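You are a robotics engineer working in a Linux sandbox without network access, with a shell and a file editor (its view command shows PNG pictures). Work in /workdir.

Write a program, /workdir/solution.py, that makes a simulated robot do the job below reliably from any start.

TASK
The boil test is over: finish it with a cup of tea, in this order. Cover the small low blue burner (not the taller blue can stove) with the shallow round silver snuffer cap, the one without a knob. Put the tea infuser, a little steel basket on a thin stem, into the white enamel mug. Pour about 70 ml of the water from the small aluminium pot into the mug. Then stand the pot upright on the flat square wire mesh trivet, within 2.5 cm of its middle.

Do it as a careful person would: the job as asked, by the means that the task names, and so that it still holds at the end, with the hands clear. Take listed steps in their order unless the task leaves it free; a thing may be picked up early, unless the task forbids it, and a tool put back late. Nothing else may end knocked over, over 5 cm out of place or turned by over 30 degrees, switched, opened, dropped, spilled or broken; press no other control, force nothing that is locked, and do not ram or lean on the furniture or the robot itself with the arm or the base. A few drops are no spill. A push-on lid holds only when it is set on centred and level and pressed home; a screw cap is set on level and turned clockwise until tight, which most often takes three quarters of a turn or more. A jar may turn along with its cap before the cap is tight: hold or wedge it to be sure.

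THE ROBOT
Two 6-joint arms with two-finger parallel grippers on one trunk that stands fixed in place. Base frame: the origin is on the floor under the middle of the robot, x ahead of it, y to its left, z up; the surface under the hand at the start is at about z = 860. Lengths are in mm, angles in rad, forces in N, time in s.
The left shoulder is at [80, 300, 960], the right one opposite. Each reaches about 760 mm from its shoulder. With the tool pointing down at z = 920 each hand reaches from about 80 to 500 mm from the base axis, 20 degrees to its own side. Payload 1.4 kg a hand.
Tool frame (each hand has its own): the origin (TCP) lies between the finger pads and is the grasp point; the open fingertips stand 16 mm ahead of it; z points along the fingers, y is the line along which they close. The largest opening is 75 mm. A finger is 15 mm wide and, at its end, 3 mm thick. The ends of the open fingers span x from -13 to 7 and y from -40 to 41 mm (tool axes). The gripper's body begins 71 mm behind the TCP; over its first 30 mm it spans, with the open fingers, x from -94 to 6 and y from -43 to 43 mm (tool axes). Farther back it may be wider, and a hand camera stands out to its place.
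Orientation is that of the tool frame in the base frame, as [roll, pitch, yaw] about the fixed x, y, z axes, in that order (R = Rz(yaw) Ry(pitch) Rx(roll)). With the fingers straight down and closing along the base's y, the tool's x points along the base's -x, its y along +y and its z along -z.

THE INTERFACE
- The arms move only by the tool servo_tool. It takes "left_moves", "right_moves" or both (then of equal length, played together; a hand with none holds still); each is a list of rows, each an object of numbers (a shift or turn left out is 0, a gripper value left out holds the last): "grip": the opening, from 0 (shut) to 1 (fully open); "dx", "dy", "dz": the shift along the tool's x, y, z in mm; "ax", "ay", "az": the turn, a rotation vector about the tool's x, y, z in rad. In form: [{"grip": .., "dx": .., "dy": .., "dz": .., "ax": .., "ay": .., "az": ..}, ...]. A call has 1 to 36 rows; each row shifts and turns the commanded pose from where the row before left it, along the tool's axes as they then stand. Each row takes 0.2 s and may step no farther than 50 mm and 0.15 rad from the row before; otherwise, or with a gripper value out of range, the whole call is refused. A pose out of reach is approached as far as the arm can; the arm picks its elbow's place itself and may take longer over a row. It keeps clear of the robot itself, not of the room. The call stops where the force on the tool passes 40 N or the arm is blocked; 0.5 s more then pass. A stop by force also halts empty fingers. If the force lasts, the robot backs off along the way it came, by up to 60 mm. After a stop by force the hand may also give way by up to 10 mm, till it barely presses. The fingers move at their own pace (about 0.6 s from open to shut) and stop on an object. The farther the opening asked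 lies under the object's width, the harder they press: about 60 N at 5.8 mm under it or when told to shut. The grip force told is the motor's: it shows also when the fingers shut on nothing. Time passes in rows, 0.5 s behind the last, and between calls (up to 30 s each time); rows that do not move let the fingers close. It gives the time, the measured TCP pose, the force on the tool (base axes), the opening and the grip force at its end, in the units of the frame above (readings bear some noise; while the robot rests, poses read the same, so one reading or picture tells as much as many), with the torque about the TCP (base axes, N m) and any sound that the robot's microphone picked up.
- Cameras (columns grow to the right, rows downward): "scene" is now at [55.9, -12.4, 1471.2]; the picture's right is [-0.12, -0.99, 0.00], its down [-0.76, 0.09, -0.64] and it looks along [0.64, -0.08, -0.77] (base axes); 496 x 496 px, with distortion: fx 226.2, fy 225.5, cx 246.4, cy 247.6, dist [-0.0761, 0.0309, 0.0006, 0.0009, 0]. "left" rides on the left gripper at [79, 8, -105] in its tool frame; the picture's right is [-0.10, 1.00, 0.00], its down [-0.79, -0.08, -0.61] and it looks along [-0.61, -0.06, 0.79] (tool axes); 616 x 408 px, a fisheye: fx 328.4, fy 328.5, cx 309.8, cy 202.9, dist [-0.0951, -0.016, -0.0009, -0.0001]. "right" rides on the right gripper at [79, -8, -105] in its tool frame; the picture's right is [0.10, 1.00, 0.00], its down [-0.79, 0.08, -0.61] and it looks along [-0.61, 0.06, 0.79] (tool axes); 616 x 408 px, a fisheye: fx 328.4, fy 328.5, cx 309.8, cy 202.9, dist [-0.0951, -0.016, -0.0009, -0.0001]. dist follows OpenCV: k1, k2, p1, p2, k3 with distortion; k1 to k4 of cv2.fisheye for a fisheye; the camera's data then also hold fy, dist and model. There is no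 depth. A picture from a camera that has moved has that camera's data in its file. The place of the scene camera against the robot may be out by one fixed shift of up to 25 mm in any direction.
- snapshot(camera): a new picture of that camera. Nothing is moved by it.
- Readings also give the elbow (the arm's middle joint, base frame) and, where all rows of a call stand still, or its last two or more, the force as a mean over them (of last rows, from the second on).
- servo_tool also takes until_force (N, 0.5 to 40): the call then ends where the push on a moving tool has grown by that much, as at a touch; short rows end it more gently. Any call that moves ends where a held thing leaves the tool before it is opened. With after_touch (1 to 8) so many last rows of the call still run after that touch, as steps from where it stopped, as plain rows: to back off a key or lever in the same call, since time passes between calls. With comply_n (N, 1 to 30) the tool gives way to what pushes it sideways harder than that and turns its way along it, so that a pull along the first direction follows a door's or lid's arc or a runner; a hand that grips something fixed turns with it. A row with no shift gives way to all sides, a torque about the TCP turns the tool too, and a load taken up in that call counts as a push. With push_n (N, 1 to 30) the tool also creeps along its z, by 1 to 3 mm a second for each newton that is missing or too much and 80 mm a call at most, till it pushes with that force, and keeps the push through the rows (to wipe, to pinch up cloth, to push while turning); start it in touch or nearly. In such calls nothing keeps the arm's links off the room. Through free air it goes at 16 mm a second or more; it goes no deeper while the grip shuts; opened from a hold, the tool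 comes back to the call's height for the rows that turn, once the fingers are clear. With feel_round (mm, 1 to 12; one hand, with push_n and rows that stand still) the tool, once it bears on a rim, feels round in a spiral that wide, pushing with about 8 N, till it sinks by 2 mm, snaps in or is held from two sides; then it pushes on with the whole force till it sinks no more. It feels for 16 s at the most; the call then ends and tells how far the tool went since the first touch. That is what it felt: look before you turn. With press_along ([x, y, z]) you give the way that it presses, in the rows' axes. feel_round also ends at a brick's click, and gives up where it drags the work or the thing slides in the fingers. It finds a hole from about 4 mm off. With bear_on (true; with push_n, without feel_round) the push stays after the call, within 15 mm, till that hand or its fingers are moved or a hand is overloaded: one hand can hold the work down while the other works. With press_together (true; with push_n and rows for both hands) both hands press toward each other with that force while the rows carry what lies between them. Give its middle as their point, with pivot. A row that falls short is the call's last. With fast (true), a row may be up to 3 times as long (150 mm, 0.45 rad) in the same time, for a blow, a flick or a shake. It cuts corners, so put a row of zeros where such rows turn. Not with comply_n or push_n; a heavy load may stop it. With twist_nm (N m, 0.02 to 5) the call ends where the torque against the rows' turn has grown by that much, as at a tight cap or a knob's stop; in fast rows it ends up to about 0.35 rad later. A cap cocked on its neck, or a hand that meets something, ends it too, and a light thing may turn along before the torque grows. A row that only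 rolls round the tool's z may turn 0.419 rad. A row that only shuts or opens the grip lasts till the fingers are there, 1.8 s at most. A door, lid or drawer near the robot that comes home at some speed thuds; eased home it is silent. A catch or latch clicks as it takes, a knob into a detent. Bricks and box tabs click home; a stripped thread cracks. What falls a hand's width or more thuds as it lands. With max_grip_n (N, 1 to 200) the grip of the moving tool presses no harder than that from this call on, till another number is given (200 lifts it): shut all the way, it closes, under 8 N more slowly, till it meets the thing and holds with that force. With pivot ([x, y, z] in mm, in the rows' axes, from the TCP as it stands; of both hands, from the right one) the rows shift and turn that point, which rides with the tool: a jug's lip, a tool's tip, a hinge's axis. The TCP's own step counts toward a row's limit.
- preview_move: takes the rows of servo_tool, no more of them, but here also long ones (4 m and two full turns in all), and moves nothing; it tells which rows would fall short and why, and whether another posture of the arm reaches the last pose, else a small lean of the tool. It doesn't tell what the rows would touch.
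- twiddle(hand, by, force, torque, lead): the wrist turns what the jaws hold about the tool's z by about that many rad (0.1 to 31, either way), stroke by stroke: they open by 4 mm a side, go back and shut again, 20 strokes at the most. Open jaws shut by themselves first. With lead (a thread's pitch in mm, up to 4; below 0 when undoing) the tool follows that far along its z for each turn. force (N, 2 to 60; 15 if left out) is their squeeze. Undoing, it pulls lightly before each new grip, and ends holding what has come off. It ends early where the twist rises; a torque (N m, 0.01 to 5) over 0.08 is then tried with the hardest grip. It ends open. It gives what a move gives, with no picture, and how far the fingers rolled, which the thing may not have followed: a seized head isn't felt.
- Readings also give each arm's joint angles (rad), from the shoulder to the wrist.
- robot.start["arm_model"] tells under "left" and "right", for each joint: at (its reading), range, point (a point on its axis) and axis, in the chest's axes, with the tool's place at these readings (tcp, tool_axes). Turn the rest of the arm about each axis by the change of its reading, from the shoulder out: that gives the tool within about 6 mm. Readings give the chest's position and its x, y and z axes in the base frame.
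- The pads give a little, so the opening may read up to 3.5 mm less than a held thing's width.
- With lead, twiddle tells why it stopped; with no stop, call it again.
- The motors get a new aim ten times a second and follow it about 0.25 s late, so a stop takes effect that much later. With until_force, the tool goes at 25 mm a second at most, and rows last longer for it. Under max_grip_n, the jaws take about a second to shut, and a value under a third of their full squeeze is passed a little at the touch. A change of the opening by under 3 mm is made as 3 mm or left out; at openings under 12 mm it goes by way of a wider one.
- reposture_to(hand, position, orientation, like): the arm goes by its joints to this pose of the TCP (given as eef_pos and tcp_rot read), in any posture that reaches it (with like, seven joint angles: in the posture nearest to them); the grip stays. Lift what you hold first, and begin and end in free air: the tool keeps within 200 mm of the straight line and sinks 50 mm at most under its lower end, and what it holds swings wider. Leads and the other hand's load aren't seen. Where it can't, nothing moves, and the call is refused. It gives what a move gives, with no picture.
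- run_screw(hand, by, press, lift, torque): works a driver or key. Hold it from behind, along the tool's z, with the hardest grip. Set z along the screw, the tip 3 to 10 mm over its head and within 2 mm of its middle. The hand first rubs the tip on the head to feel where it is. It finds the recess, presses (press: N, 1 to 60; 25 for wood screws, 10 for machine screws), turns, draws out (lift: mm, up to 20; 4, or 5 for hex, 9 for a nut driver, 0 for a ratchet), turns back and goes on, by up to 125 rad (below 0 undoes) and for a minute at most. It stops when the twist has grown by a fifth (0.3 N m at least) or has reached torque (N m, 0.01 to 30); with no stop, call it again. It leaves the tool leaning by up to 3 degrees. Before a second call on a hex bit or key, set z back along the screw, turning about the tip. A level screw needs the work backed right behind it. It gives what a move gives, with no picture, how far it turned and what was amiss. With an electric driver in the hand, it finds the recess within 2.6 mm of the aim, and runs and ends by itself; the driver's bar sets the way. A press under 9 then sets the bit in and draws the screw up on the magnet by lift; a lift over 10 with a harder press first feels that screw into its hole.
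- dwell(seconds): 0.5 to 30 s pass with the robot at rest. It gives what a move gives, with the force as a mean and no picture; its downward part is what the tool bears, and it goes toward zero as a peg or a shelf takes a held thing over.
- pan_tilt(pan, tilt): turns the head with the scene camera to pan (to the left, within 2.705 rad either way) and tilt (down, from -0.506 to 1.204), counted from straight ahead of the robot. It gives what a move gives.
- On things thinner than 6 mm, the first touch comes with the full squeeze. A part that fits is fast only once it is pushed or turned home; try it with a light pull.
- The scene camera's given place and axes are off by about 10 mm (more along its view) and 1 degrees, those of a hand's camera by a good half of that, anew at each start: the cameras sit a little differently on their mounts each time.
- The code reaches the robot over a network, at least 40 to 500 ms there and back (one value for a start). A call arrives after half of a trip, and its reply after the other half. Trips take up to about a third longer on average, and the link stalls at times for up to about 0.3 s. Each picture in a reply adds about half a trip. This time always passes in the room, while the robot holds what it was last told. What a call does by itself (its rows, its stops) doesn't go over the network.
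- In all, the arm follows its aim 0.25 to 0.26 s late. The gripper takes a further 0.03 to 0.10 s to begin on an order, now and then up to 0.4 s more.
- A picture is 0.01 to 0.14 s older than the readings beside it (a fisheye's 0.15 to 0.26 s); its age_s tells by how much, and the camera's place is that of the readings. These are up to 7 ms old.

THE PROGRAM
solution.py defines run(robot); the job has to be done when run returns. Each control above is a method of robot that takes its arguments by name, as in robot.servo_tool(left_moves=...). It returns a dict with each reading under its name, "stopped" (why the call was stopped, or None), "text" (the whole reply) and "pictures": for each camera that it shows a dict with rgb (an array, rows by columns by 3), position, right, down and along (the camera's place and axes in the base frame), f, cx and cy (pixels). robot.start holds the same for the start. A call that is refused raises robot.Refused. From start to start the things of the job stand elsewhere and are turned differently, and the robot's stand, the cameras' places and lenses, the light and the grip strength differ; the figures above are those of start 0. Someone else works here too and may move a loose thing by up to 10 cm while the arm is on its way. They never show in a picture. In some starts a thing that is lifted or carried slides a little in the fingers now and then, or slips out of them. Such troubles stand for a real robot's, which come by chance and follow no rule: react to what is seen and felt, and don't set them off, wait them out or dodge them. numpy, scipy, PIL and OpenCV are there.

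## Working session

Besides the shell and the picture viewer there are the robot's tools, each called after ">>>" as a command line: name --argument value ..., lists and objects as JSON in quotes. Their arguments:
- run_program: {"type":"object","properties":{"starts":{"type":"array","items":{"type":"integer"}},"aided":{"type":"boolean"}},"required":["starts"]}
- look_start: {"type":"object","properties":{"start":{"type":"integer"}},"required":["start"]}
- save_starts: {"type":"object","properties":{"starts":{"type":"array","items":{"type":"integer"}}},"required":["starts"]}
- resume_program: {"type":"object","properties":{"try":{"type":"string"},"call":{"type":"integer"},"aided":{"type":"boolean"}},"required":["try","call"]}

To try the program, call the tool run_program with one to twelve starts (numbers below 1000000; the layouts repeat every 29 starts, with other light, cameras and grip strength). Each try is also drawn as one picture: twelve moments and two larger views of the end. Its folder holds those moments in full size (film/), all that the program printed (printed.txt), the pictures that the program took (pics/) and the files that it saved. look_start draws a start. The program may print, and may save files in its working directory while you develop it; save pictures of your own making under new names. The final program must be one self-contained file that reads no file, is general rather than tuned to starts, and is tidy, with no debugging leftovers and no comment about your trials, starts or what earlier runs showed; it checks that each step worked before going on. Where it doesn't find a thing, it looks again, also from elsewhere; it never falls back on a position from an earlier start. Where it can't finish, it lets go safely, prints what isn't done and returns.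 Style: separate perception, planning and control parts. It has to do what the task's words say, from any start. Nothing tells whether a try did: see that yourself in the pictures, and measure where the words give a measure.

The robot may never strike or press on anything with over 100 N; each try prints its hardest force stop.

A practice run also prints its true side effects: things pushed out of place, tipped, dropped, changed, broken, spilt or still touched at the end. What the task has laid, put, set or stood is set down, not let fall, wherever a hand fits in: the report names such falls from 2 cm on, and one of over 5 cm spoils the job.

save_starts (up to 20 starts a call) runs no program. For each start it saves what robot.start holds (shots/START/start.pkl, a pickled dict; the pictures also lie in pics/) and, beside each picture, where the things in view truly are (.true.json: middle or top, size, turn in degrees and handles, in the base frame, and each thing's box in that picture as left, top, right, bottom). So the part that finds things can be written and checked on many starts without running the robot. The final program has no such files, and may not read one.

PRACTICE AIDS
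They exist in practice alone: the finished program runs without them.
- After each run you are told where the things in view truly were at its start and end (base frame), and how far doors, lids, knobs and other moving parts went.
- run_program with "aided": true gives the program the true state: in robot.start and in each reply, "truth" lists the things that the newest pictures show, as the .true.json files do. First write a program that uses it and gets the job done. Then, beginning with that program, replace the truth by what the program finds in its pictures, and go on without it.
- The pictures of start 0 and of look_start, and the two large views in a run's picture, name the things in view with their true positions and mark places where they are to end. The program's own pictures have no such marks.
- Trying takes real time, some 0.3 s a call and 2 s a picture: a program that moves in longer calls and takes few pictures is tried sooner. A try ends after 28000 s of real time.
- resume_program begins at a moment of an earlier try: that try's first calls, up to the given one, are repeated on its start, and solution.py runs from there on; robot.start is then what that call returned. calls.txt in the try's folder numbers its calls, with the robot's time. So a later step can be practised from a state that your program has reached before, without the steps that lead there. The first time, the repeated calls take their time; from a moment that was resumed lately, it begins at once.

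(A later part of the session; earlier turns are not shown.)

```bash
cd /workdir/dev; cat src/4_kin* src/5_plan*
```

```text
# ======================================================================================
# Planning: the arm
# ======================================================================================

TOOL_DOWN = np.diag([-1.0, 1.0, -1.0])


def tool_axes(yaw, lean, roll=0.0):
    """Fingers down, then leaned toward the heading yaw; without roll they close along a level line."""
    return turn(UP * yaw) @ turn([0, -lean, 0]) @ TOOL_DOWN @ turn(UP * roll)


class Kinematics:
    """One arm: a turret, three parallel joints and a two-joint wrist."""

    JOINTS = [0, 1, 3, 4, 5, 6]
    LINK_WEIGHTS = np.array([0, 14, 10, 4.5, 4, 7])
    # Joint offsets, sag per N m, backlash, turn of the camera's mount, shift of the arm's foot.
    ERROR_SPREADS = np.r_[DEG * np.r_[0.6, 0.7, 0.7, 3, 1.8, 2.8, 0.05, 0.08, 0.35, 0.2, [0.08] * 6, [0.4] * 3], 3, 3, 3]

    def __init__(self, model, chest):
        self.at, self.range, self.axis = (np.array(model[k])[self.JOINTS] for k in ("at", "range", "axis"))
        self.point = p = np.array(model["point"])[self.JOINTS] + chest
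        self.tool = Pose(np.array(model["tcp"]) + chest, turn(turn_vector(np.transpose(model["tool_axes"]))))
        wrist = p[4] + self.axis[4] * np.dot(p[5] - p[4], self.axis[4])
        self.wrist = self.tool.inverse().apply(wrist)
        self.base = np.array([p[0][0], p[0][1], p[1][2]])
        self.offset, self.upper, self.fore, self.link = np.linalg.norm(np.diff([self.base, *p[1:4], wrist], axis=0), axis=1)
        self.kink = self.at[2] - np.arccos(unit(p[2] - p[1]) @ unit(p[3] - p[2]))
        self.sign = np.sign(self.axis[0][2])
        self.trimmed = 0.85 * self.jacobian(self.at, self.tool.pos) * np.repeat([1, 0], 3)[:, None]

    def chain(self, q):
        """The joints' points and axes, and the tool's pose."""
        points, axes = np.vstack([self.point, self.tool.pos]), np.vstack([self.axis, self.tool.R.T])
        for i in range(6):
            T = turn(axes[i] * (q[i] - self.at[i]))
            points[i + 1:] = (points[i + 1:] - points[i]) @ T.T + points[i]
            axes[i + 1:] = axes[i + 1:] @ T.T
        return points[:6], axes[:6], Pose(points[6], axes[6:].T)

    def forward(self, q):
        return self.chain(q)[2]

    def inverse(self, tool):
        """The joint angles for a pose, and how much reach is then left."""
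        w = tool.apply(self.wrist) - self.base
        yaw = bearing(w)
        M = turn(-yaw * UP) @ tool.R @ TOOL_DOWN
        pitch, side, roll = np.arctan2(M[0, 2], M[2, 2]), -np.arcsin(M[1, 2]), np.arctan2(M[1, 0], M[1, 1])
        out = np.hypot(w[0], w[1]) - self.offset + self.link * np.sin(pitch)
        up = w[2] + self.link * np.cos(pitch)
        span = np.hypot(out, up)
        bend = np.arccos(np.clip((span ** 2 - self.upper ** 2 - self.fore ** 2) / (2 * self.upper * self.fore), -1, 1))
        shoulder = np.arctan2(out, up) - np.arctan2(self.fore * np.sin(bend), self.upper + self.fore * np.cos(bend))
        elbow, s = bend + self.kink, self.sign
        q = np.array([s * yaw, shoulder, elbow, np.pi + pitch - shoulder - elbow, np.pi / 2 - s * side, -s * roll])
        return q, self.upper + self.fore - span

    def jacobian(self, q, point):
        points, axes, _ = self.chain(q)
        return np.vstack([np.cross(axes, point - points).T, axes.T])

    def error_basis(self, q, slack, point):
        """How each unknown of the arm's error shifts and turns a point of the hand.

        In the arm's first posture the joints' offsets turn the tool, but hardly shift it: that part is trimmed out.
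        """
        points, axes, tool = self.chain(q)
        middles = (points + np.vstack([points[1:], tool.pos])) / 2
        moments = [np.cross(middles[i:] - points[i], -UP).T @ self.LINK_WEIGHTS[i:] @ axes[i] / 1000 for i in range(6)]
        joints = self.jacobian(q, point)
        mount = np.vstack([np.cross(tool.R.T, point - tool.pos).T, tool.R])
        return np.hstack([joints - self.trimmed, (joints * moments)[:, 1:5], joints * slack, mount, np.eye(6)[:, :3]])


class ArmModel:
    """An arm's kinematics together with what the bench map knows of its errors."""

    SPARE_REACH = 8.0

    def __init__(self, side, kinematics, bench):
        self.side, self.kin, self.bench = side, kinematics, bench
        self.mount = None

    def error(self, q, point, slack=0.0):
        return self.bench.error(self.side, self.kin.error_basis(q, slack, point))

    def as_read(self, tool, slack=0.0):
        """What the arm reads when its tool truly has this pose."""
        read = tool
        for _ in range(2):
            read = tool + -self.error(self.kin.inverse(read)[0], read.pos, slack)
        return read

    def reaches(self, tool, spare=SPARE_REACH):
        def leeway(pose):
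            q, left = self.kin.inverse(pose)
            low, high = self.kin.range.T
            return min(left - spare, 150 * np.minimum(q - low, high - q).min() - min(spare, 7))

        rough = leeway(tool)
        return (rough if abs(rough) > 40 else leeway(self.as_read(tool))) > 0

    def outward(self, place):
        return bearing(place - self.kin.base)

    def easy_pose(self, place, lean=0.0, swing=0.0, roll=0.0):
        """A pose at this place that leans no more than asked for, or than it must."""
        for needed in np.arange(lean, 80 * DEG, 2 * DEG):
            tool = Pose(np.asarray(place, float), tool_axes(self.outward(place) + swing, needed, roll))
            if self.reaches(tool):
                return tool
        return None


# ======================================================================================
# Planning: grasps, paths and the pour
# ======================================================================================

@dataclass(frozen=True)
class Load:
    """A thing in the hand, with its pose in tool axes."""

    shape: Shape
    pose: Pose

    def tool_for(self, thing):
        return thing @ self.pose.inverse()

    @property
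    def hand_yaw(self):
        """Which way the hand faces, in the thing's axes."""
        return bearing(np.cross(self.pose.R[1], UP))


@dataclass(frozen=True)
class Margin:
    room: float   # from the things round about
    reach: float  # left to the arm, which gets unsteady when it is stretched out
    tip: int      # how many degrees a load may be tipped so that it gets farther


EASY = [Margin(24, 24, 0), Margin(13, 24, 0), Margin(24, 14, 0), Margin(13, 14, 0), Margin(13, 14, 4), Margin(13, 14, 8)]
TIGHT = [Margin(13, 9, 8), Margin(6, 14, 11), Margin(6, 9, 11)]
LEAST = Margin(3, ArmModel.SPARE_REACH, 11)


@lru_cache(maxsize=None)
def hand_balls(gap):
    """Balls (x, y, z, radius) in tool axes that cover the fingers, the gripper, the wrist and the camera."""
    finger = np.array([[1, 2, 11, 6], [-2, 3, 0, 8], [-6, 4, -16, 13], [-4, 8, -38, 14], [-28, 5, -36, 14], [-4, 12, -62, 16]])
    body = [[x, y, -88, 25] for x in (-15, -45, -72) for y in (-25, 25)] + [[-44, 0, z, 40] for z in (-130, -170)]
    racks = [[-2, y, -68, 12] for y in (-30, -10, 10, 30)]
    camera = [[83, -7, -112, 14], [83, 7, -112, 14], [68, 0, -135, 12], [50, 0, -150, 12], [25, 0, -160, 12]]
    return np.vstack([(finger + [0, gap / 2, 0, 0]) * [1, side, 1, 1] for side in (-1, 1)] + [body, racks, camera])


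@lru_cache(maxsize=None)
def thing_balls(shape):
    """Balls in the thing's own axes that cover its wall and its handle."""
    wall = [[*(heading(angle) * (radius - 2) + UP * height), 2]
            for radius, low, high in shape.body
            for height in np.linspace(low + 2, high - 2, int((high - low) / 8) + 1)
            for angle in np.linspace(0, 2 * np.pi, int(radius * 0.8), endpoint=False)]
    return np.array(wall + [[radius, 0, height, 5] for radius, height in shape.handle])


def posts(shape, pose):
    """Upright cylinders (x, y, top, radius) that cover a thing."""
    tipped = np.sqrt(max(1 - pose.z[2] ** 2, 0))
    body = [[*(pose.apply(UP * height) + UP * radius * tipped), radius]
            for radius, low, high in shape.body for height in np.linspace(high, low, 1 + int(tipped * (high - low) / 6))]
    return body + [[*pose.apply([radius, 0, height + 3]), 9] for radius, height in shape.handle[1:6:2]]


class Planner:
    """Chooses poses and paths that an arm reaches and that keep clear of the things on the bench."""

    TRAVEL_Z = BENCH_Z + 125
    AMPLE_ROOM, FAIR_ROOM, SCANT_ROOM = 24, 13, 5
    SWINGS = np.arange(-70, 71, 5) * DEG
    APPROACH = 42.0
    LENS = np.array([79.0, 0.0, -105.0])

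    def __init__(self, model, things, ignore=()):
        self.model, self.things = model, things
        self.posts = np.array([post for shape, pose in things.items() if shape not in ignore for post in posts(shape, pose)]
                              + [[0, 0, 0, 0]])

    def ignoring(self, *shapes):
        return Planner(self.model, self.things, shapes)

    def supposing(self, shape, foot):
        return Planner(self.model, {**self.things, shape: Pose(foot, self.things[shape].R)})

    @staticmethod
    def balls(tool, load=None, hand=True):
        parts = [(tool, hand_balls(OPENING))] if hand else []
        if load:
            parts.append((tool @ load.pose, thing_balls(load.shape)))
        return np.vstack([pose.apply(balls[:, :3]) for pose, balls in parts]), np.hstack([balls[:, 3] for _, balls in parts])

    def beside_posts(self, centres):
        return np.maximum(apart(centres[:, None], self.posts[:, :3]) - self.posts[:, 3], 0)

    def lens_room(self, tool):
        """The camera's clearance from the bench, which counts for more as the bench is flat and well known."""
        return 2.5 * (tool.apply(self.LENS)[2] - 14 - SHEET_Z)

    def room(self, tool, load=None):
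        """The clearance of the hand and its load from the things and the bench."""
        centres, radii = self.balls(tool, load)
        gaps = np.hypot(self.beside_posts(centres), np.maximum(centres[:, 2:] - self.posts[:, 2], 0)).min(1) - radii
        return min(gaps.min(), self.lens_room(tool))

    def lift_for_room(self, tool, load, room):
        centres, radii = self.balls(tool, load)
        overlap = (radii[:, None] + room) ** 2 - self.beside_posts(centres) ** 2
        return np.where(overlap > 0, self.posts[:, 2] + np.sqrt(np.abs(overlap)) - centres[:, 2:], 0).max()

    def lowest(self, tool, load=None):
        centres, radii = self.balls(tool, load)
        return (centres[:, 2] - radii).min()

    def drawn_in(self, tool):
        """The pose, or the nearest one toward or away from the shoulder that is within reach."""
        outward = heading(self.model.outward(tool.pos))
        for back in sorted(np.arange(-60, 200, 4), key=abs):
            if self.model.reaches(tool.shifted(-back * outward)):
                return tool.shifted(-back * outward)
        return None

    def way_up(self, tool, load=None, height=TRAVEL_Z):
        """Poses from this one upward, as far as the arm gets, till all of the hand and its load is at a height."""
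        rise = height - self.lowest(tool, load)
        way = [tool]
        for step in np.linspace(0, rise, int(np.ceil(max(rise, 0) / 20)) + 1)[1:]:
            way.append(self.drawn_in(tool.shifted(UP * step)) or way[-1])
        return way

    def clear(self, way, load, room):
        """Whether the straight stretches between the poses are within reach and have so much room."""
        for start, end in zip(way, way[1:]):
            step = end - start
            count = int(np.linalg.norm(step[:3]) / 15 + np.linalg.norm(step[3:]) / 0.1) + 1
            for tool in (start + step * part for part in np.arange(1, count + 1) / count):
                if self.room(tool, load) < room or not self.model.reaches(tool):
                    return False
        return True

    def route(self, start, end, load):
        """A way to carry a load without tipping it: up no higher than is needed, across, and down."""
        at_ends = min(self.room(start, load) - 1, self.room(end, load) - 1, self.SCANT_ROOM)
        for height in self.TRAVEL_Z + np.array([-75, -45, -20, 0, 20]):
            up, down = self.way_up(start, load, height), self.way_up(end, load, height)[::-1]
            across = [up[-1], down[0]]
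            room = min([self.AMPLE_ROOM] + [self.room(tool, load) - 1 for tool in across])
            if room > self.SCANT_ROOM and self.clear(across, load, room) and self.clear(up + down, load, at_ends):
                return (up + down)[1:]
        return None

    def high_route(self, start, end, load):
        return self.way_up(start, load)[1:] + self.way_up(end, load)[::-1]

    def swing(self, start, end):
        """A way for the empty hand over the top of all the things; it goes by the joints, which keeps it within reach."""
        up, down, kin = self.way_up(start), self.way_up(end)[::-1], self.model.kin
        between = np.linspace(kin.inverse(up[-1])[0], kin.inverse(down[0])[0], 7)[1:-1]
        return up[1:] + [self.way_up(self.drawn_in(pose) or pose)[-1] for pose in map(kin.forward, between)] + down

    def viewpoint(self, place, radius, swing=0.0, roll=0.0, steepest=55 * DEG):
        """A pose from which the camera sees a place from close by and from above; a rolled hand looks down more steeply."""
        yaw = self.model.outward(place) + swing
        choices = product(np.arange(170, 450, 20), np.arange(30 * DEG, steepest, 3 * DEG))
        for distance, elevation in sorted(choices, key=lambda choice: choice[0] - 8 * choice[1] / DEG):
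            size = np.arctan(radius / distance)
            spot = unit(np.array([-np.tan(6 * DEG + size + 0.07 * abs(roll)), np.tan(36 * DEG - size) * -np.sin(roll), 1]))
            ahead, aside, up = tool_axes(0, 0, roll) @ spot
            out = np.sqrt(np.cos(elevation) ** 2 - aside ** 2)
            axes = tool_axes(yaw - np.arctan2(aside, out), np.arctan2(out, np.sin(elevation)) - np.arctan2(ahead, -up), roll)
            tool = Pose(place - axes @ (distance * spot + self.model.mount.pos), axes)
            if self.model.reaches(tool) and self.lowest(tool) > BENCH_Z + 65 and self.room(tool) > self.AMPLE_ROOM:
                return tool
        return None

    def backed_off(self, tool):
        return self.drawn_in(tool.shifted(-self.APPROACH * tool.z))

    def approachable(self, tool, margin):
        """Whether the empty hand can come down to a pose and leave it again."""
        if not self.model.reaches(tool, margin.reach) or self.room(tool) < margin.room:
            return False
        back = self.backed_off(tool)
        return back is not None and all(self.room(pose) >= margin.room for pose in [tool + (back - tool) / 2] + self.way_up(back))

    def lookout(self, start, tool, load, target):
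        """A pose on the way to this one, above and behind it, from which the hand's camera sees the target's top past the load."""
        def slopes(points):
            x, _, z = (points - self.model.mount.pos).T
            return x / np.maximum(z, 1)

        top = self.things[target].pos + UP * target.height + heading(np.arange(12) * 30 * DEG) * target.radius
        hidden = -0.5 if load.shape is INFUSER else slopes(load.pose.apply(thing_balls(load.shape)[:, :3])).max()
        choices = []
        for lift, back in product(np.arange(0, 121, 20), np.arange(0, 201, 20)):
            pose = tool.shifted(UP * lift - np.cross(tool.R[:, 1], UP) * back)
            if self.room(pose, load) > self.FAIR_ROOM - 5 * (lift + back == 0) and self.model.reaches(pose):
                seen = slopes(pose.inverse().apply(top))
                choices.append((((seen > hidden + 0.02) & (seen < -0.06)).mean() - (lift + back) / 600, pose))
        return next((pose for _, pose in sorted(choices, key=lambda choice: -choice[0])[:12]
                     if self.route(start, pose, load) and self.route(pose, tool, load)), tool)

    def grasps(self, shape, holds):
        """All ways to take a thing across its diameter, each with its cost."""
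        thing, style = self.things[shape], GRASP_STYLES[shape]
        outward = self.model.outward(thing.pos)
        for swing, lean, (pad, height, extra) in product(self.SWINGS, np.arange(*style.leans, 2) * DEG, holds):
            axes = tool_axes(outward + swing, lean)
            cost = extra + abs(lean / DEG - style.best_lean) + 0.25 * abs(swing) / DEG
            if shape.handle and height < shape.handle[0][1] + 12:
                off_handle = np.arccos(min(abs(axes[:, 1] @ thing.R[:, 0]), 1)) / DEG
                if off_handle < 33:
                    continue
                cost += max(48 - off_handle, 0)
            yield cost, Pose(thing.apply(UP * height) - axes @ pad, axes)

    def standing(self, load, thing, margin):
        """The tool's pose that sets the load down so; at the end of the arm's reach, tipped a little and just short of it."""
        hinge, descent = load.tool_for(thing).R[:, 1], UP * GRASP_STYLES[load.shape].descent
        tools = [load.tool_for(thing + np.r_[UP, -hinge * DEG] * tip) for tip in range(margin.tip + 1)]
        for tool, farther in zip(tools, tools[1:]):
            if self.model.reaches(tool.shifted(descent), 14) or self.lens_room(farther) < margin.room:
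                return tool
        return tools[-1]

    def over(self, load, foot, margin):
        """The tool's poses from which the load can be lowered to stand at a place, the best first."""
        facing_out = self.model.outward(foot) - load.hand_yaw
        planner = self.ignoring(load.shape, *(shape for shape, pose in self.things.items() if apart(pose.pos, foot) < 25))
        for swing in sorted(self.SWINGS, key=abs):
            tool = self.standing(load, Pose(foot, turn(UP * (facing_out + swing))), margin)
            above = tool.shifted(UP * GRASP_STYLES[load.shape].descent)
            if self.model.reaches(above, margin.reach) and planner.approachable(tool, margin):
                yield above

    def first_with_route(self, start, goals, load):
        return next((goal for goal in islice(goals, 6) if self.route(start, goal, load)), None)

    def free_places(self, shape):
        """Places nearer to the robot where the thing could stand for a while, the handiest first."""
        here = self.things[shape].pos
        feet = lattice(np.arange(400, max(here[0] - 50, 520), 20), np.arange(-160, 161, 20), [BENCH_Z])
        others = self.ignoring(shape).beside_posts(feet).min(1)
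        room = np.minimum(others, apart(feet, self.things[TRIVET].pos) - 25) - shape.radius
        cost = (0.2 * np.abs(feet[:, 1]) if shape is INFUSER else 0.5 * apart(feet, here)) - np.minimum(others, 110)
        return [feet[i] for i in cost.argsort() if room[i] > 30 and apart(feet[i], here) > 45]

    def pours(self, load, last_tilt):
        """The pours that the arm can do with the pot held so, the best first."""
        mug, infuser = self.things[MUG].pos, self.things[INFUSER].apply(UP * 100)
        hand_yaw, outward = load.hand_yaw, self.model.outward(mug)
        choices = []
        for swing, aside in product(self.SWINGS[::2], np.arange(-55, 56, 11) * DEG):
            pour = Pour(self, load, turn(UP * (outward + swing - hand_yaw)), heading(outward + swing + aside))
            off_handle = abs(wrap(hand_yaw + aside)) / DEG
            off_stream = min(apart(infuser, mug + pour.way * along) for along in (-25, -10, 5, 20))
            cost = (np.interp(off_handle, [25, 60], [100, 0]) + np.interp(off_stream, [5, 16], [50, 0])
                    + 0.2 * abs(swing) / DEG + 0.2 * abs(abs(aside) / DEG - 35))
            choices.append((cost, pour))
        for _, pour in sorted(choices, key=lambda choice: choice[0]):
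            if all(self.model.reaches(pour.tool(tilt)) for tilt in np.linspace(last_tilt + 3 * DEG, 0, 6)):
                yield pour


@dataclass(frozen=True)
class Pour:
    """The pot tips toward a level direction, about its lip, low over the mug."""

    planner: Planner
    load: Load
    upright: np.ndarray
    way: np.ndarray

    STEP = 2.9 * DEG

    def tool(self, tilt, ahead=16.0):
        """The tool's pose at a tilt, with the lip so far past the mug's middle."""
        tipping = turn(np.cross(UP, self.way) * tilt)
        lip = self.planner.things[MUG].pos + UP * MUG.height + self.way * ahead
        pot = Pose(lip - tipping @ (self.way * Water.LIP[0] + UP * Water.LIP[1]), tipping @ self.upright)
        tool = self.load.tool_for(pot)
        return tool.shifted(UP * self.planner.lift_for_room(tool, self.load, 10))

    def stroke(self, first, last):
        """A pose for each row. A slow stream would cling to the wall, so the pot tips briskly, and sharply back to drip off."""
        tilts = np.linspace(first, last, int(np.clip((last - first) / self.STEP + 1.5, 3, 27)))[1:]
        forth = [(tilt, np.interp(tilt - first, [0, 10 * DEG], [16, 4])) for tilt in tilts]
        back = [(max(last - by * DEG, 0), ahead) for by, ahead in [(12, 9), (25, 26), (37, 44)] + [(45, 38)] * 6]
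        return [self.tool(*where) for where in forth + back]


@dataclass(frozen=True)
class GraspStyle:
    leans: tuple      # range of the hand's lean, in degrees
    best_lean: float
    force: float
    gaps: tuple       # range of the opening when the thing is held
    descent: float    # how far it comes straight down to its goal
    holds: list       # each a point of the pads, the height on the thing's axis that it goes to, and a cost
    far_holds: list   # more of them, which reach farther but serve only to bring the thing closer


GRASP_STYLES = {
    CAP: GraspStyle((20, 60), 38, 20, (56, 68), 28, [([-1, 0, 7], 14.5, 0), ([-2, 0, 11], 14, 8)], [([0, 0, 12], 19, 20)]),
    INFUSER: GraspStyle((14, 58), 28, 25, (4, 14), 88, [([-1, 0, 6], 95, 0)], []),
    POT: GraspStyle((36, 76), 46, 60, (56, 69), 20, [([-1, 0, 3], 43, 0), ([-2, 0, 7], 45, 8)], [([0, 0, 11], 59, 25)]),
}


def goals_at(foot):
    return lambda planner, load, margin: planner.over(load, foot, margin)


def choose_grasp(planners, shape, goals, margins, far=False):
    """The planner and pose of the roomiest and cheapest grasp with which the thing can be taken to one of its goals."""
    holds = GRASP_STYLES[shape].holds + GRASP_STYLES[shape].far_holds * far
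    choices = [(cost, planner, tool) for planner in (one.ignoring(shape) for one in planners)
               for cost, tool in planner.grasps(shape, holds) if planner.model.kin.inverse(tool)[1] > -30]
    useless = set()
    for margin, (cost, planner, tool) in product(margins, sorted(choices, key=lambda choice: choice[0])):
        load = Load(shape, tool.inverse() @ planner.things[shape])
        hold = (margin, planner, *load.pose.pos.round(1))
        if hold not in useless and planner.approachable(tool, margin):
            ends = list(islice(goals(planner, load, margin), 2))
            if not ends:
                useless.add(hold)
            elif planner.first_with_route(tool, ends, load):
                DEV.plan = (margin.room, margin.reach, round(cost))  #DEV
                return planner, tool
    return None


def plan_taking(planners, shape, goals, movable):
    """What to pick up next and how, and the free place that it goes to if it is only moved to make the taking easier."""
    for margins in (EASY, EASY + TIGHT):
        choice = choose_grasp(planners, shape, goals, margins)
        if choice:
            return shape, choice, None
        for moved in movable:
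            for foot in planners[0].free_places(moved)[:20:4]:
                if choose_grasp([planner.supposing(moved, foot) for planner in planners], shape, goals, margins[-1:]):
                    choice = choose_grasp(planners, moved, goals_at(foot), margins, far=True)
                    if choice:
                        return moved, choice, foot
    raise Trouble(f"the {shape.name} can't be taken to its place")
```

```bash
cd /workdir/dev; cat src/6_arm* src/devtools.py x7.py
```

```text
# ======================================================================================
# Control: one arm
# ======================================================================================

class Arm:
    """Moves one hand to true poses and takes its pictures."""

    BACKLASH = 0.12 * DEG
    MM_WORTH = np.array([1, 1, 1, 80, 80, 80])
    SAG_RANGE = np.array([[-20, -20, -16, -20, -20, -20], [20, 20, 28, 20, 20, 20]]) / MM_WORTH
    JIGGLE = np.outer([2, -2, 1.5, -1, 0], UP)

    def __init__(self, robot, model):
        self.robot, self.model, self.side, self.kin = robot, model, model.side, model.kin
        self.sign = 1 if self.side == "left" else -1
        self.q, self.slack, self.sag, self.load = self.kin.at, np.zeros(6), np.zeros(6), None
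        self.note(robot.start)
        self.command = self.read

    def note(self, reply):
        def reading(name):
            return np.array(reply[f"{self.side}_{name}"], float)

        self.read = Pose(reading("eef_pos"), Rotation.from_euler("xyz", reading("tcp_rot")).as_matrix())
        self.gap = float(reading("finger_gap"))
        self.stopped = reply["stopped"] or ("it fell short" if "out of reach" in reply["text"] else None)
        q = self.kin.inverse(self.read)[0]
        self.q, self.slack = q, np.clip(self.slack + (q - self.q) / self.BACKLASH, -1, 1)
        self.reply = reply  #DEV

    @property
    def pose(self):
        return self.read + self.model.error(self.q, self.read.pos, self.slack)

    def play(self, commands, grip=None, **options):
        """Sends a list of commanded poses, one for each 0.2 s."""
        for first in range(0, len(commands), 36):
            rows = []
            for command in commands[first:first + 36]:
                step = self.command.inverse() @ command
                rows.append(dict(zip(("dx", "dy", "dz", "ax", "ay", "az"), map(float, [*step.pos, *turn_vector(step.R)]))))
                self.command = command
            if grip is not None:
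                rows[0]["grip"] = float(np.clip(grip / OPENING, 0, 1))
            self.note(self.robot.servo_tool(**{f"{self.side}_moves": rows}, **options))
            DEV.lag.append((self.side, [self.kin.inverse(c)[0] for c in commands[first:first + 36]], self.q, DEV.t, bool(self.load), DEV.calls, (self.command - self.read)[:3], self.read.pos))  #DEV
            if self.stopped:
                print("  STOP", DEV.calls, self.side, self.pose.pos.round(1), self.reply["text"][:400])  #DEV
                self.command = self.read
                raise Setback(f"the {self.side} arm stopped: {self.stopped}")

    @staticmethod
    def stretch(start, end, speed):
        way = end - start
        rows = int(max(np.linalg.norm(way[:3]), 300 * np.linalg.norm(way[3:])) / (0.2 * speed)) + 1
        return [start + way * part for part in np.arange(1, rows + 1) / rows]

    def aim(self, pose):
        """The command that brings the tool to a true pose."""
        return self.model.as_read(pose, self.slack) + self.sag

    def follow(self, poses, speed=130.0):
        """Moves through true poses in straight lines; the speed is in mm/s."""
        self.sag[2] = max(self.sag[2], 0)
        commands = [self.command]
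        for pose in poses:
            commands += self.stretch(commands[-1], self.aim(pose), speed)
        self.play(commands[1:])

    def correction(self, pose):
        """The part of the way to a pose that small turns of the joints can make up."""
        J = self.kin.jacobian(self.q, self.read.pos) * self.MM_WORTH[:, None]
        turns = np.linalg.solve(J.T @ J + 45 ** 2 * np.eye(6), J.T @ ((pose - self.pose) * self.MM_WORTH))
        return J @ turns / self.MM_WORTH

    def settle(self, pose, within=2.0, tries=9, speed=50.0):
        """Eases to a true pose and works off the joints' sag there; gives the distance that is left.

        Each move ends with a fading jiggle, which keeps the joints from sticking.
        """
        unsagged, step = self.model.as_read(pose, self.slack), np.zeros(6)
        for tried in range(tries):
            if tried:
                overshot = (self.correction(pose) * step)[:3].sum() < 0
                step = self.correction(pose) * (0.5 if overshot else 0.8)
                self.sag = np.clip(self.sag + step, *self.SAG_RANGE)
            goal = unsagged + self.sag
            self.play(self.stretch(self.command, goal, speed) + [goal.shifted(shift) for shift in self.JIGGLE])
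            DEV.offs.append((pose - self.pose)[:3].round(1))  #DEV
            if np.linalg.norm(self.correction(pose) * self.MM_WORTH) < within:
                break
        print("   settle", *[o[2] for o in DEV.offs[:-1]], DEV.offs[-1], round(np.linalg.norm((pose - self.pose)[3:]) / DEG, 1), "sag", self.sag[2].round(1)); DEV.offs.clear()  #DEV
        return np.linalg.norm(pose.pos - self.pose.pos)

    def arrive(self, pose, **options):
        if self.settle(pose, **options) > 7:
            raise Setback(f"something is in the way of the {self.side} hand")

    def grip(self, gap, force=None):
        self.play([self.command] * 2, grip=gap, **({"max_grip_n": force} if force else {}))

    def picture(self):
        self.play([self.command])
        return View(self.side, self.robot.snapshot(camera=self.side)["pictures"][self.side])

    def look(self):
        """A view with the fingers masked and the pose that the arm's model gives."""
        view = self.picture()
        view.pose = view.read = self.read @ self.model.mount
        view = view.without(*(view.project(self.read.apply(shape)) for shape in [PALM_OUTLINE, *finger_outlines(self.gap)]))
        view.error_basis = self.kin.error_basis(self.q, self.slack, view.read.pos)
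        self.model.bench.expect(view)
        DEV.view(view, self)  #DEV
        return self.model.bench.balance(view)


import pickle, sys, time, os
np.set_printoptions(precision=2, suppress=True, linewidth=200)
class Dev:
    def __init__(s): s.views=[]; s.truth={}; s.tag=''; s.calls=0; s.t=0; s.tracks=[]; s.offs=[]; s.lag=[]; s.states={}; s.job=None
    def wrap(s, robot):
        class W:
            def __getattr__(w, k):
                f=getattr(robot,k)
                if k in('start','Refused'): return f
                def call(**a):
                    if s.job: s.states[s.calls]=s.state()
                    r=f(**a); s.calls+=1; s.t=r.get('t',s.t)
                    for t in r.get('truth') or []: s.truth[t['name']]=t
                    for l in r['text'].split('\n'):
                        if 'sound' in l.lower() or 'heard' in l.lower(): print('  SOUND',l)
                    return r
                return call
        for t in robot.start.get('truth') or []: s.truth[t['name']]=t
        return W()
    N=dict(cap='silver snuffer cap',burner='small blue burner',infuser='steel tea infuser',mug='enamel mug',pot='aluminium pot',trivet='square mesh trivet')
    def at(s,n):
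        t=s.truth[s.N[n]]; return np.array([*t['centre'][:2],t['foot_top_z'][0]],float)
    def say(s,n):
        t=s.truth.get(s.N[n]); return t and f"{n} {t['centre']} yaw {t['yaw']} tilt {t['tilt']} z {t['foot_top_z']}"
    def cmp(s,shape,pose):
        n=shape.name.split()[-1];t=s.truth.get(s.N[n])
        if not t: return ''
        c=np.array(t['centre'],float)-dict(mug=16,pot=5).get(n,0)*heading((t['yaw']+90*(n=='pot'))*DEG)
        return f"vs truth {(pose.apply(UP*shape.height/2)-c).round(1)} tilt {np.arccos(min(pose.z[2],1))/DEG:.1f}/{t['tilt']}"
    def view(s, v, arm=None):
        v.tag=s.tag; v.truth={k:s.truth.get(n) for k,n in s.N.items()}; v.call=s.calls; v.t=s.t
        v.clear0=v.clear>0
        if arm: v.gap=arm.gap; v.mount=arm.model.mount; v.tool=arm.pose; v.load=arm.load and arm.load.shape.name; v.held=arm.load and arm.load.pose
        s.views.append(v)
    def state(s):
        H=s.job.hands;P=lambda p:p and (p.pos.tolist(),p.R.tolist())
        return dict(at={k.name:P(p) for k,p in H.world.at.items()},joined={a.name:b.name for a,b in H.world.joined.items()},side=H.arm.side,taken=P(H.taken_at),
          belief={k:b[0].tolist() for k,b in H.bench.belief.items()},wood={k:w.tolist() for k,w in H.bench.wood.items()},
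          arms={k:(P(a.command),a.sag.tolist(),a.load and (a.load.shape.name,P(a.load.pose)),P(a.model.mount)) for k,a in H.arms.items()})
    def restore(s,robot,d):
        J=Job(robot);H=J.hands;P=lambda p:p and Pose(np.array(p[0]),np.array(p[1]));B={S.name:S for S in(CAP,BURNER,POT,MUG,INFUSER,TRIVET)}
        H.world.at.update({B[k]:P(p) for k,p in d['at'].items()});H.world.joined={B[a]:B[b] for a,b in d['joined'].items()};H.arm=H.arms[d['side']];H.taken_at=P(d['taken'])
        H.bench.belief={k:(np.array(b),np.zeros((len(b),)*2)) for k,b in d['belief'].items()};H.bench.wood={k:np.float32(w) for k,w in d['wood'].items()}
        H.located_view=lambda: H.arm.look()
        for k,(c,sag,l,m) in d['arms'].items():
            a=H.arms[k];a.command=P(c);a.sag=np.array(sag);a.load=l and Load(B[l[0]],P(l[1]));a.model.mount=P(m)
        return J
    def dump(s):
        pickle.dump(s.states,open('states.pkl','wb'))
        P=lambda p:(p.pos,p.R)
        out=[{k:(P(x) if isinstance(x,Pose) else x) for k,x in vars(v).items() if k in('camera','focal','centre','dist','fisheye','pose','read','error_basis','tag','truth','call','t','gap','mount','tool','load','held')}|dict(rgb=cv2.imencode('.png',v.rgb.astype(np.uint8))[1],clear=np.packbits(v.clear0)) for v in s.views]
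        pickle.dump(s.lag,open('lag.pkl','wb'));pickle.dump(out,open('views.pkl','wb'))
    def run(s, main, robot):
        out=sys.stdout
        with open('log.txt','w') as f:
            sys.stdout=f
            try: main(s.wrap(robot))
            except BaseException:
                import traceback; traceback.print_exc(file=f); print('CRASH',traceback.format_exc()[-600:],file=out)
            finally:
                import resource; print('USE',resource.getrusage(0).ru_maxrss//1024,'MB',round(time.process_time()),'s cpu',round(s.t),'s',s.calls,'calls',file=f); sys.stdout=out; s.dump()
DEV=Dev()
def _run(robot):
    J=DEV.job=Job(robot);H=J.hands;H.prepare();W=J.world
    foot=H.planner.free_places(INFUSER)[0]
    H.take(INFUSER,goals_at(foot));arm=H.arm
    H.carry(H.over(foot));t=arm.pose
    DEV.tag='pivot'
    t2=Pose(t.pos*[1,1,0]+UP*1000,tool_axes(bearing(t.z),85*DEG));arm.follow([t2],60);arm.look();print('PIV',arm.gap,DEV.say('infuser'))
    try:
        for F in(6,3,2,1):
            arm.grip(0,F);arm.play([arm.command.shifted(s) for s in arm.JIGGLE]*2);arm.look();print('PIV',F,arm.gap,arm.reply[arm.side+'_grip_force'],DEV.say('infuser'))
        arm.follow([t],60);arm.look();print('PIV back',arm.gap,DEV.say('infuser'))
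        arm.grip(0,25);arm.look();print('PIV back',arm.gap,DEV.say('infuser'))
        arm.play([arm.command.shifted(np.array([0,-16.*i,0])) for i in range(1,5)],grip=40)
    except Setback as e: print('PIV',e)
    arm.load=None;arm.grip(75);DEV.tag='lying';H.survey(H.OVERVIEWS);print('PIV dropped',DEV.say('infuser'))
    W.at[INFUSER]=Pose(DEV.at('infuser')-UP*40,np.eye(3))
    for sw in(0,.5,-.5): H.close_view(INFUSER,swing=sw)
    print('PIV dropped',DEV.say('infuser'))
    for h in(45,100):
        H.take(CAP,goals_at(W.at[BURNER].pos+8*UP));arm=H.arm;arm.follow(H.planner.way_up(arm.pose,arm.load,860+h)[1:]);arm.load=None
        arm.play([arm.command.shifted(np.array([-10.*i,-10.*i,0])) for i in range(1,4)],grip=75);DEV.tag='cap';H.close_view(CAP);print('PIV dropped',DEV.say('cap'))
```

```bash
cd /workdir/dev; cat src/7_job*
```

```text
# ======================================================================================
# Control: looking, picking and placing
# ======================================================================================

class Hands:
    """The two arms at the bench; one works while the other waits at its side."""

    # Poses of the left hand (x, y, z, lean, swing, roll; angles in degrees); those of the right one are mirrored.
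    PARK = (300, 430, 1060, 8, 0, 0)
    OVER_BARE_WOOD = [(400, 320, 1030, 0, 0, 0), (330, 240, 1030, 0, 30, 0), (300, 120, 1040, 0, 0, 0)]
    OVERVIEWS = [(350, 170, 1080, 2, 0, 0), (440, 20, 1030, 15, 20, -20)]
    FAR_VIEWS = [(590, 130, 1080, 30, -15, 15), (480, 250, 1140, 35, -20, 0), (560, 60, 1020, 35, 10, 10)]

    def __init__(self, robot):
        self.robot, self.world = robot, World()
        self.bench = BenchMap(dict(scene=np.r_[[14.0] * 3, [0.7 * DEG] * 3],
                                   left=Kinematics.ERROR_SPREADS, right=Kinematics.ERROR_SPREADS))
        chest = np.array(robot.start["chest position"])
        self.arms = {side: Arm(robot, ArmModel(side, Kinematics(robot.start["arm_model"][side], chest), self.bench))
                     for side in ("left", "right")}
        self.arm, self.taken_at = self.arms["left"], None

    @property
    def planner(self):
        return Planner(self.arm.model, self.world.at, [self.arm.load.shape] if self.arm.load else [])

    def planners(self):
        return [Planner(arm.model, self.world.at) for arm in self.arms.values()]

    # ---- moving

    def travel(self, pose):
        self.arm.sag = np.zeros(6)
        self.arm.follow(self.planner.swing(self.arm.pose, pose))

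    def go(self, station):
        x, y, z, lean, swing, roll = station
        sign = self.arm.sign
        self.travel(self.arm.model.easy_pose(np.array([x, y * sign, z]), lean * DEG, swing * sign * DEG, roll * sign * DEG))

    def use(self, side):
        if side != self.arm.side:
            self.go(self.PARK)
            self.arm = self.arms[side]

    def carry(self, pose):
        route = self.planner.route(self.arm.pose, pose, self.arm.load)
        if route is None:
            raise Setback(f"there is no clear way for the {self.arm.load.shape.name}")
        self.arm.follow(route, 80)
        self.check_grip()

    # ---- looking

    def prepare(self):
        """Learns where the cameras and hands truly are, and finds the things."""
        for side in self.arms:
            self.use(side)
            self.arm.follow([self.arm.model.easy_pose(self.arm.pose.pos + UP * rise) for rise in range(20, 130, 20)], 80)
            found = []
            for station in self.OVER_BARE_WOOD:
                self.go(station)
                found.append(find_mount(self.arm.picture(), self.arm.read, self.arm.gap))
                print("mount", side, round(found[-1][0], 2), found[-1][1].pos)  #DEV
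                if found[-1][0] > 0.85:
                    break
            self.arm.model.mount = max(found, key=lambda one: one[0])[1]
        self.use("left")
        self.bench.add(self.bench.balance(View("scene", self.robot.snapshot(camera="scene")["pictures"]["scene"])))
        DEV.view(self.bench.tops[0].view)  #DEV
        views = self.survey(self.OVERVIEWS + self.FAR_VIEWS)
        for side in self.arms: print("belief", side, (self.bench.belief[side][0][:19] / DEG).round(2))  #DEV
        for shape in (MUG, POT, BURNER, CAP, INFUSER, TRIVET):
            if not self.world.search(shape, views):
                self.search(shape)

    def located_view(self):
        view = self.arm.look()
        ok = self.bench.locate(view)  #DEV
        print(f" v{len(DEV.views) - 1}", self.arm.side, ok, *view.info)  #DEV
        return view  #DEV
        self.bench.locate(view)
        return view

    def survey(self, stations):
        views = []
        for side, station in product(sorted(self.arms, key=self.arm.side.__ne__), stations):
            self.use(side)
            self.go(station)
            views.append(self.located_view())
        return views

    def search(self, shape):
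        for stations in (self.OVERVIEWS, self.OVER_BARE_WOOD + self.FAR_VIEWS[1:]):
            if self.world.search(shape, self.survey(stations)):
                return
        raise Trouble(f"the {shape.name} isn't to be seen")

    def observe(self, view):
        """Brings the things' places up to date; gives those that the view shows."""
        held = self.arm.load and self.arm.load.shape
        seen = [shape for shape in self.world.loose() if shape is not held and self.world.track(shape, view)]
        print(f"  v{len(DEV.views) - 1}", " | ".join(DEV.tracks)); DEV.tracks.clear()  #DEV
        return seen

    def close_view(self, shape, **angles):
        """A view from above of the thing's place, by the nearer hand that can take one; None if neither can."""
        place = self.world.at[shape].apply(UP * shape.height / 2)
        for planner in sorted(self.planners(), key=lambda one: apart(one.model.kin.base, place) - 120 * (one.model is self.arm.model)):
            pose = planner.viewpoint(place, np.hypot(shape.radius, shape.height / 2), **angles)
            if pose:
                self.use(planner.model.side)
                self.travel(pose)
                return self.located_view()
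        return None

    def inspect(self, shape):
        """Finds the thing anew from close by, and gives that view."""
        for _ in range(4):
            supposed = self.world.at[shape]
            view = self.close_view(shape)
            if view is None:
                raise Trouble(f"the {shape.name} is too far away")
            if shape not in self.observe(view):
                self.search(shape)
            elif apart(self.world.at[shape].pos, supposed.pos) < 15:
                self.world.doubtful.discard(shape)
                return view
        raise Trouble(f"the {shape.name} can't be made out")

    def glance(self):
        self.go(self.OVERVIEWS[0])
        self.observe(self.arm.look())

    # ---- handling

    def check_grip(self):
        low, high = GRASP_STYLES[self.arm.load.shape].gaps
        if not low < self.arm.gap < high:
            raise Setback(f"the {self.arm.load.shape.name} isn't in the hand")

    def check_load(self):
        """Measures how the load sits in the fingers; gives the view."""
        arm, shape = self.arm, self.arm.load.shape
        view = arm.look()
        self.check_grip()
        supposed = arm.pose @ arm.load.pose
        fit, seen = shape.pinpoint(view.whole(), supposed, hinge=arm.pose.R[:, 1])
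        print(f"  v{len(DEV.views) - 1} load {fit:.2f} gap {arm.gap}", ((seen - supposed).reshape(2, 3) @ arm.pose.R / [[1], [DEG]]).round(1).ravel()[:5], DEV.cmp(shape, seen))  #DEV
        if fit > World.SEEN:
            arm.load = Load(shape, arm.pose.inverse() @ seen)
        self.world.at[shape] = arm.pose @ arm.load.pose
        return view

    def confirm(self, target):
        """Measures the load and what is under it in one view."""
        view, supposed = self.check_load(), self.world.at[target]
        fit, seen = target.pinpoint(self.world.unhidden(view, target), supposed)
        print(f"  confirm {fit:.2f}", seen.pos - supposed.pos, DEV.cmp(target, seen))  #DEV
        if fit < World.SEEN or np.linalg.norm(seen.pos - supposed.pos) > 14:
            self.world.doubtful.add(target)
            raise Setback(f"the {target.name} isn't under the {self.arm.load.shape.name}")
        return seen

    def pick(self, shape, planner, tool):
        self.use(planner.model.side)
        arm, supposed = self.arm, self.world.at[shape]
        print(f"pick {shape.name} c{DEV.calls} {arm.side} lean {np.arccos(-tool.z[2]) / DEG:.0f} swing {wrap(bearing(tool.z) - planner.model.outward(tool.pos)) / DEG:.0f}", DEV.plan)  #DEV
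        ready = planner.backed_off(tool)
        self.travel(ready)
        arm.arrive(ready, within=3)
        view = arm.look()
        fit, seen = shape.pinpoint(view, supposed)
        print(f"  v{len(DEV.views) - 1} ready {fit:.2f}", seen.pos - supposed.pos, DEV.cmp(shape, seen))  #DEV
        if fit < World.SEEN or np.linalg.norm(seen.pos - supposed.pos) > 11:
            self.observe(view)
            raise Setback(f"the {shape.name} isn't where it was")
        tool = tool.shifted(seen.pos - supposed.pos)
        arm.arrive(tool.shifted(-22 * tool.z))
        arm.arrive(tool)
        arm.grip(0, GRASP_STYLES[shape].force)
        print("  shut", arm.gap, (arm.pose - tool)[:3], "lag", (arm.command - arm.read)[:3], DEV.cmp(shape, seen))  #DEV
        held = arm.pose.inverse() @ seen
        arm.load, self.taken_at = Load(shape, Pose(held.pos * [1, 0, 1], held.R)), seen
        self.check_grip()
        arm.settle(planner.drawn_in(tool.shifted(15 * UP)) or tool, within=4)
        self.check_load()

    def bring_to(self, target, pose_at_target):
        """Carries the load to a pose that depends on the target's place, following the target if it is moved."""
        for _ in range(4):
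            supposed, pose = self.world.at[target], pose_at_target()
            for stop in (self.planner.lookout(self.arm.pose, pose, self.arm.load, target), pose):
                if np.linalg.norm(stop.pos - self.arm.pose.pos) > 5:
                    self.carry(stop)
                    self.arm.settle(stop, within=3)
                    view = self.check_load()
                    lost = target not in self.observe(view) and self.world.in_sight(target, view) > 0.7
                    if lost:
                        raise Setback(f"the {target.name} isn't where it was")
                    if apart(self.world.at[target].pos, supposed.pos) > 10:
                        break
            else:
                return
        raise Setback(f"the {target.name} doesn't stay in its place")

    def over(self, foot):
        planner, arm = self.planner, self.arm
        for margin in EASY + TIGHT + [LEAST]:
            above = planner.first_with_route(arm.pose, planner.over(arm.load, foot, margin), arm.load)
            if above:
                return above
        raise Setback(f"the {arm.load.shape.name} can't be set down there as it is held")

    def lower(self, foot):
        """Lowers the load, as it is turned, till it stands at the place under it."""
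        arm = self.arm
        upright = turn(UP * bearing((arm.pose @ arm.load.pose).R[:, 0]))
        tool = self.planner.standing(arm.load, Pose(foot, upright), TIGHT[-1])
        descent = GRASP_STYLES[arm.load.shape].descent
        for height in (descent - 8, 10):
            arm.arrive(tool.shifted(UP * height), speed=40)
        arm.settle(tool.shifted(-UP), tries=4, speed=25)
        print("  down", (arm.pose - tool)[:3], "lag", (arm.command - arm.read)[:3])  #DEV

    def release(self, floor):
        arm = self.arm
        self.world.at[arm.load.shape] = (arm.pose @ arm.load.pose).levelled(floor)
        arm.load = None
        arm.follow([arm.pose])
        arm.grip(arm.gap + 15)
        arm.follow([self.planner.backed_off(arm.pose) or arm.pose], 50)
        arm.grip(OPENING)

    def put_down(self, foot):
        self.carry(self.over(foot))
        self.check_load()
        self.lower(foot)
        self.release(foot[2])

    def level(self):
        """Turns a tipped load upright."""
        arm = self.arm
        axis = (arm.pose @ arm.load.pose).z
        if axis[2] < np.cos(15 * DEG):
            arm.follow([arm.pose + np.r_[18 * UP, unit(np.cross(axis, UP)) * np.arccos(axis[2])]], 110)

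    def let_go(self):
        """Stands what the hand still holds back where it came from."""
        arm, load = self.arm, self.arm.load
        if load:
            self.world.doubtful.add(load.shape)
            arm.play([arm.command] * 3)
            if arm.gap > GRASP_STYLES[load.shape].gaps[0]:
                self.level()
                tool = load.tool_for(self.taken_at)
                if apart(arm.pose.pos, tool.pos) > 10:
                    arm.follow(self.planner.route(arm.pose, tool, load) or self.planner.high_route(arm.pose, tool, load), 60)
                arm.settle(tool, tries=3)
            self.release(load.shape.floor)
        elif arm.gap < OPENING - 3:
            arm.grip(OPENING)

    def take(self, shape, goals, also_movable=()):
        """Picks a thing up so that it can be taken to a goal; where that is hard, first makes it easier to get at."""
        for moves_left in (2, 1, 0):
            self.inspect(shape)
            taken, choice, foot = plan_taking(self.planners(), shape, goals, [*also_movable, shape] if moves_left else [])
            if foot is not None: print("shift", taken.name, foot)  #DEV
            self.pick(taken, *choice)
            if foot is None:
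                return
            self.put_down(foot)


# ======================================================================================
# Control: the job
# ======================================================================================

class Job:
    """Each step does its work and then checks it; one that hasn't worked raises Setback and is begun again."""

    WANTED, TOO_LITTLE = 70.0, 45.0
    TRIES = 8
    CAP_SEAT, MUG_FLOOR = 8.0, 3.5

    def __init__(self, robot):
        self.hands = Hands(robot)
        self.world, self.at = self.hands.world, self.hands.world.at
        self.poured, self.before_pour = 0.0, None

    def attempt(self, step):
        for tries_left in reversed(range(self.TRIES)):
            try:
                self.hands.let_go()
                for shape in filter(self.world.doubtful.__contains__, self.world.loose()):
                    self.hands.inspect(shape)
                return step()
            except Setback as setback:
                print("SETBACK", DEV.calls, setback)  #DEV
                if not tries_left:
                    raise

    def snuff(self):
        def seat():
            return self.at[BURNER].pos + UP * self.CAP_SEAT

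        hands = self.hands
        hands.take(CAP, goals_at(seat()), also_movable=[INFUSER])
        hands.bring_to(BURNER, lambda: hands.over(seat()))
        burner = hands.confirm(BURNER)
        self.at[BURNER] = burner.levelled(BURNER.floor)
        hands.lower(burner.pos + UP * self.CAP_SEAT)
        hands.release(seat()[2])
        uncovered = self.world.track(BURNER, hands.inspect(CAP), sight=0)
        print("  END", self.at[CAP].pos - self.at[BURNER].pos, DEV.tracks.pop(), DEV.say("cap"), DEV.say("burner"))  #DEV
        if uncovered or apart(self.at[CAP].pos, self.at[BURNER].pos) > 20:
            raise Setback("the cap isn't on the burner")
        self.world.join(BURNER, CAP)

    def infuse(self):
        def seat():
            return self.at[MUG].pos + UP * self.MUG_FLOOR + out_of_stream

        hands = self.hands
        hands.glance()
        pouring = choose_grasp(hands.planners(), POT, self.can_serve(75 * DEG), EASY)
        out_of_stream = -14 * heading((pouring[0] if pouring else hands.arms["right"]).model.outward(self.at[MUG].pos))
        hands.take(INFUSER, goals_at(seat()))
        hands.bring_to(MUG, lambda: hands.over(seat()))
        hands.lower(seat())
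        hands.release(seat()[2])
        view = hands.inspect(MUG)
        fit, seen = STEM.find([view], self.at[MUG].pos + UP * self.MUG_FLOOR, MUG.radius - INFUSER.radius)
        print(f"  END {fit:.2f}", DEV.say("infuser"), DEV.say("mug"))  #DEV
        if fit < World.SEEN:
            raise Setback("the infuser isn't in the mug")
        self.at[INFUSER] = seen
        self.world.join(INFUSER, MUG)

    def trivet_top(self):
        return self.at[TRIVET].pos + UP * TRIVET.height

    def can_serve(self, tilt):
        """The goals for a pot that is first to be tipped so far over the mug."""
        def goals(planner, load, margin):
            ends = list(islice(planner.over(load, self.trivet_top(), margin), 2))
            return ends if ends and (not tilt or any(planner.pours(load, tilt))) else []
        return goals

    def measure_pot(self):
        """The volume in the pot, or None if no two views agree on it; also finds its handle, and the trivet.

        A flat view gives the level best, but it takes a steep one to see the little that is left after a pour.
        """
        steepest = (37 if self.before_pour is None and not self.poured else 55) * DEG
        views, volumes, agreeing = [self.hands.inspect(POT)], [], []
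        for view in filter(None, (self.hands.close_view(POT, swing=swing * DEG, roll=roll * DEG, steepest=steepest)
                                  for swing, roll in product([0, 25, -25], [0, 90, -90]))):
            views.append(view)
            volumes += filter(None, [Water.measure(view, POT.pinpoint(view, self.at[POT])[1])])
            agreeing = [(one + other) / 2 for one, other in combinations(volumes, 2) if abs(one - other) < 5]
            if len(volumes) > 2 and agreeing:
                break
        print("  water", len(views) - 1, np.round(volumes), end="")  #DEV
        self.at[POT] = POT.with_handle(views, self.at[POT])
        print(" handle", round(bearing(self.at[POT].R[:, 0]) / DEG) - 120, DEV.say("pot"))  #DEV
        if apart(self.at[POT].pos, self.at[TRIVET].pos) < TRIVET.radius:
            self.world.track(TRIVET, views[0], sight=0)
            print("  END", DEV.tracks.pop(), self.at[POT].pos - self.at[TRIVET].pos, DEV.say("trivet"))  #DEV
        return max(agreeing, default=None)

    def pour(self, volume, last_tilt):
        def best():
            plan = next(hands.planner.pours(arm.load, last_tilt), None)
            if plan is None:
                raise Setback("the pot can't be poured as it is held")
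            return plan

        hands, arm = self.hands, self.hands.arm
        first_tilt = Water.tilt_keeping(volume, head=-3)
        hands.bring_to(MUG, lambda: best().tool(0))
        plan = best()
        print(f"pour c{DEV.calls} {first_tilt / DEG:.1f} {last_tilt / DEG:.1f} way {bearing(plan.way) / DEG:.0f} hand {bearing(plan.tool(0).z) / DEG:.0f}")  #DEV
        DEV.way = plan.way  #DEV
        hands.carry(plan.tool(0))
        arm.follow([plan.tool(tilt) for tilt in np.linspace(0, first_tilt, 6)], 60)
        arm.settle(plan.tool(first_tilt))
        things = {**self.at, MUG: hands.confirm(MUG)}
        plan = Pour(Planner(arm.model, things, [POT]), arm.load, plan.upright, plan.way)
        arm.settle(plan.tool(first_tilt))
        self.before_pour = volume
        arm.play([arm.aim(tool) for tool in plan.stroke(first_tilt, last_tilt)], fast=True)
        hands.check_load()  #DEV
        hands.level()

    def serve(self):
        """Pours what is still missing and stands the pot on the trivet, till both are seen to be done."""
        hands = self.hands
        for _ in range(4):
            volume = self.measure_pot()
            if self.before_pour is not None:
                self.poured = self.WANTED if volume is None else self.poured + self.before_pour - volume
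                print("  POURED", self.poured)  #DEV
                self.before_pour = None
            enough = self.poured > self.TOO_LITTLE
            if enough and apart(self.at[POT].pos, self.at[TRIVET].pos) < 16:
                DEV.tag = "after"; hands.travel(hands.planner.viewpoint(self.at[MUG].pos - DEV.way * 50, 90) or hands.arm.pose); hands.arm.look()  #DEV
                return
            if not enough and volume is None:
                raise Setback("the water in the pot can't be made out")
            tilt = 0 if enough else Water.tilt_keeping(volume + self.poured - self.WANTED)
            hands.take(POT, self.can_serve(tilt))
            if tilt:
                self.pour(volume, tilt)
            hands.bring_to(TRIVET, lambda: hands.over(self.trivet_top()))
            hands.lower(self.trivet_top())
            hands.release(self.trivet_top()[2])
        raise Trouble(f"{self.poured:.0f} ml are poured")


def run(robot):
    job = Job(robot)
    DEV.job = job  #DEV
    steps = [("find the things", job.hands.prepare), ("cover the burner", job.snuff),
             ("put the infuser into the mug", job.infuse), ("pour the water and stand the pot on the trivet", job.serve)]
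    try:
        while steps:
            DEV.tag = steps[0][0][:5]; print("==", steps[0][0], DEV.calls, DEV.t)  #DEV
            job.attempt(steps[0][1])
            steps.pop(0)
    except (Trouble, robot.Refused) as trouble:
        print(f"Not done: {'; '.join(name for name, _ in steps)} ({trouble})")
    for _ in range(3):
        try:
            job.hands.let_go()
            return job.hands.go(Hands.PARK)
        except (Trouble, robot.Refused) as trouble:
            print(f"The hands aren't clear yet ({trouble})")
_run = run  #DEV
def run(robot): DEV.run(_run, robot)  #DEV
```

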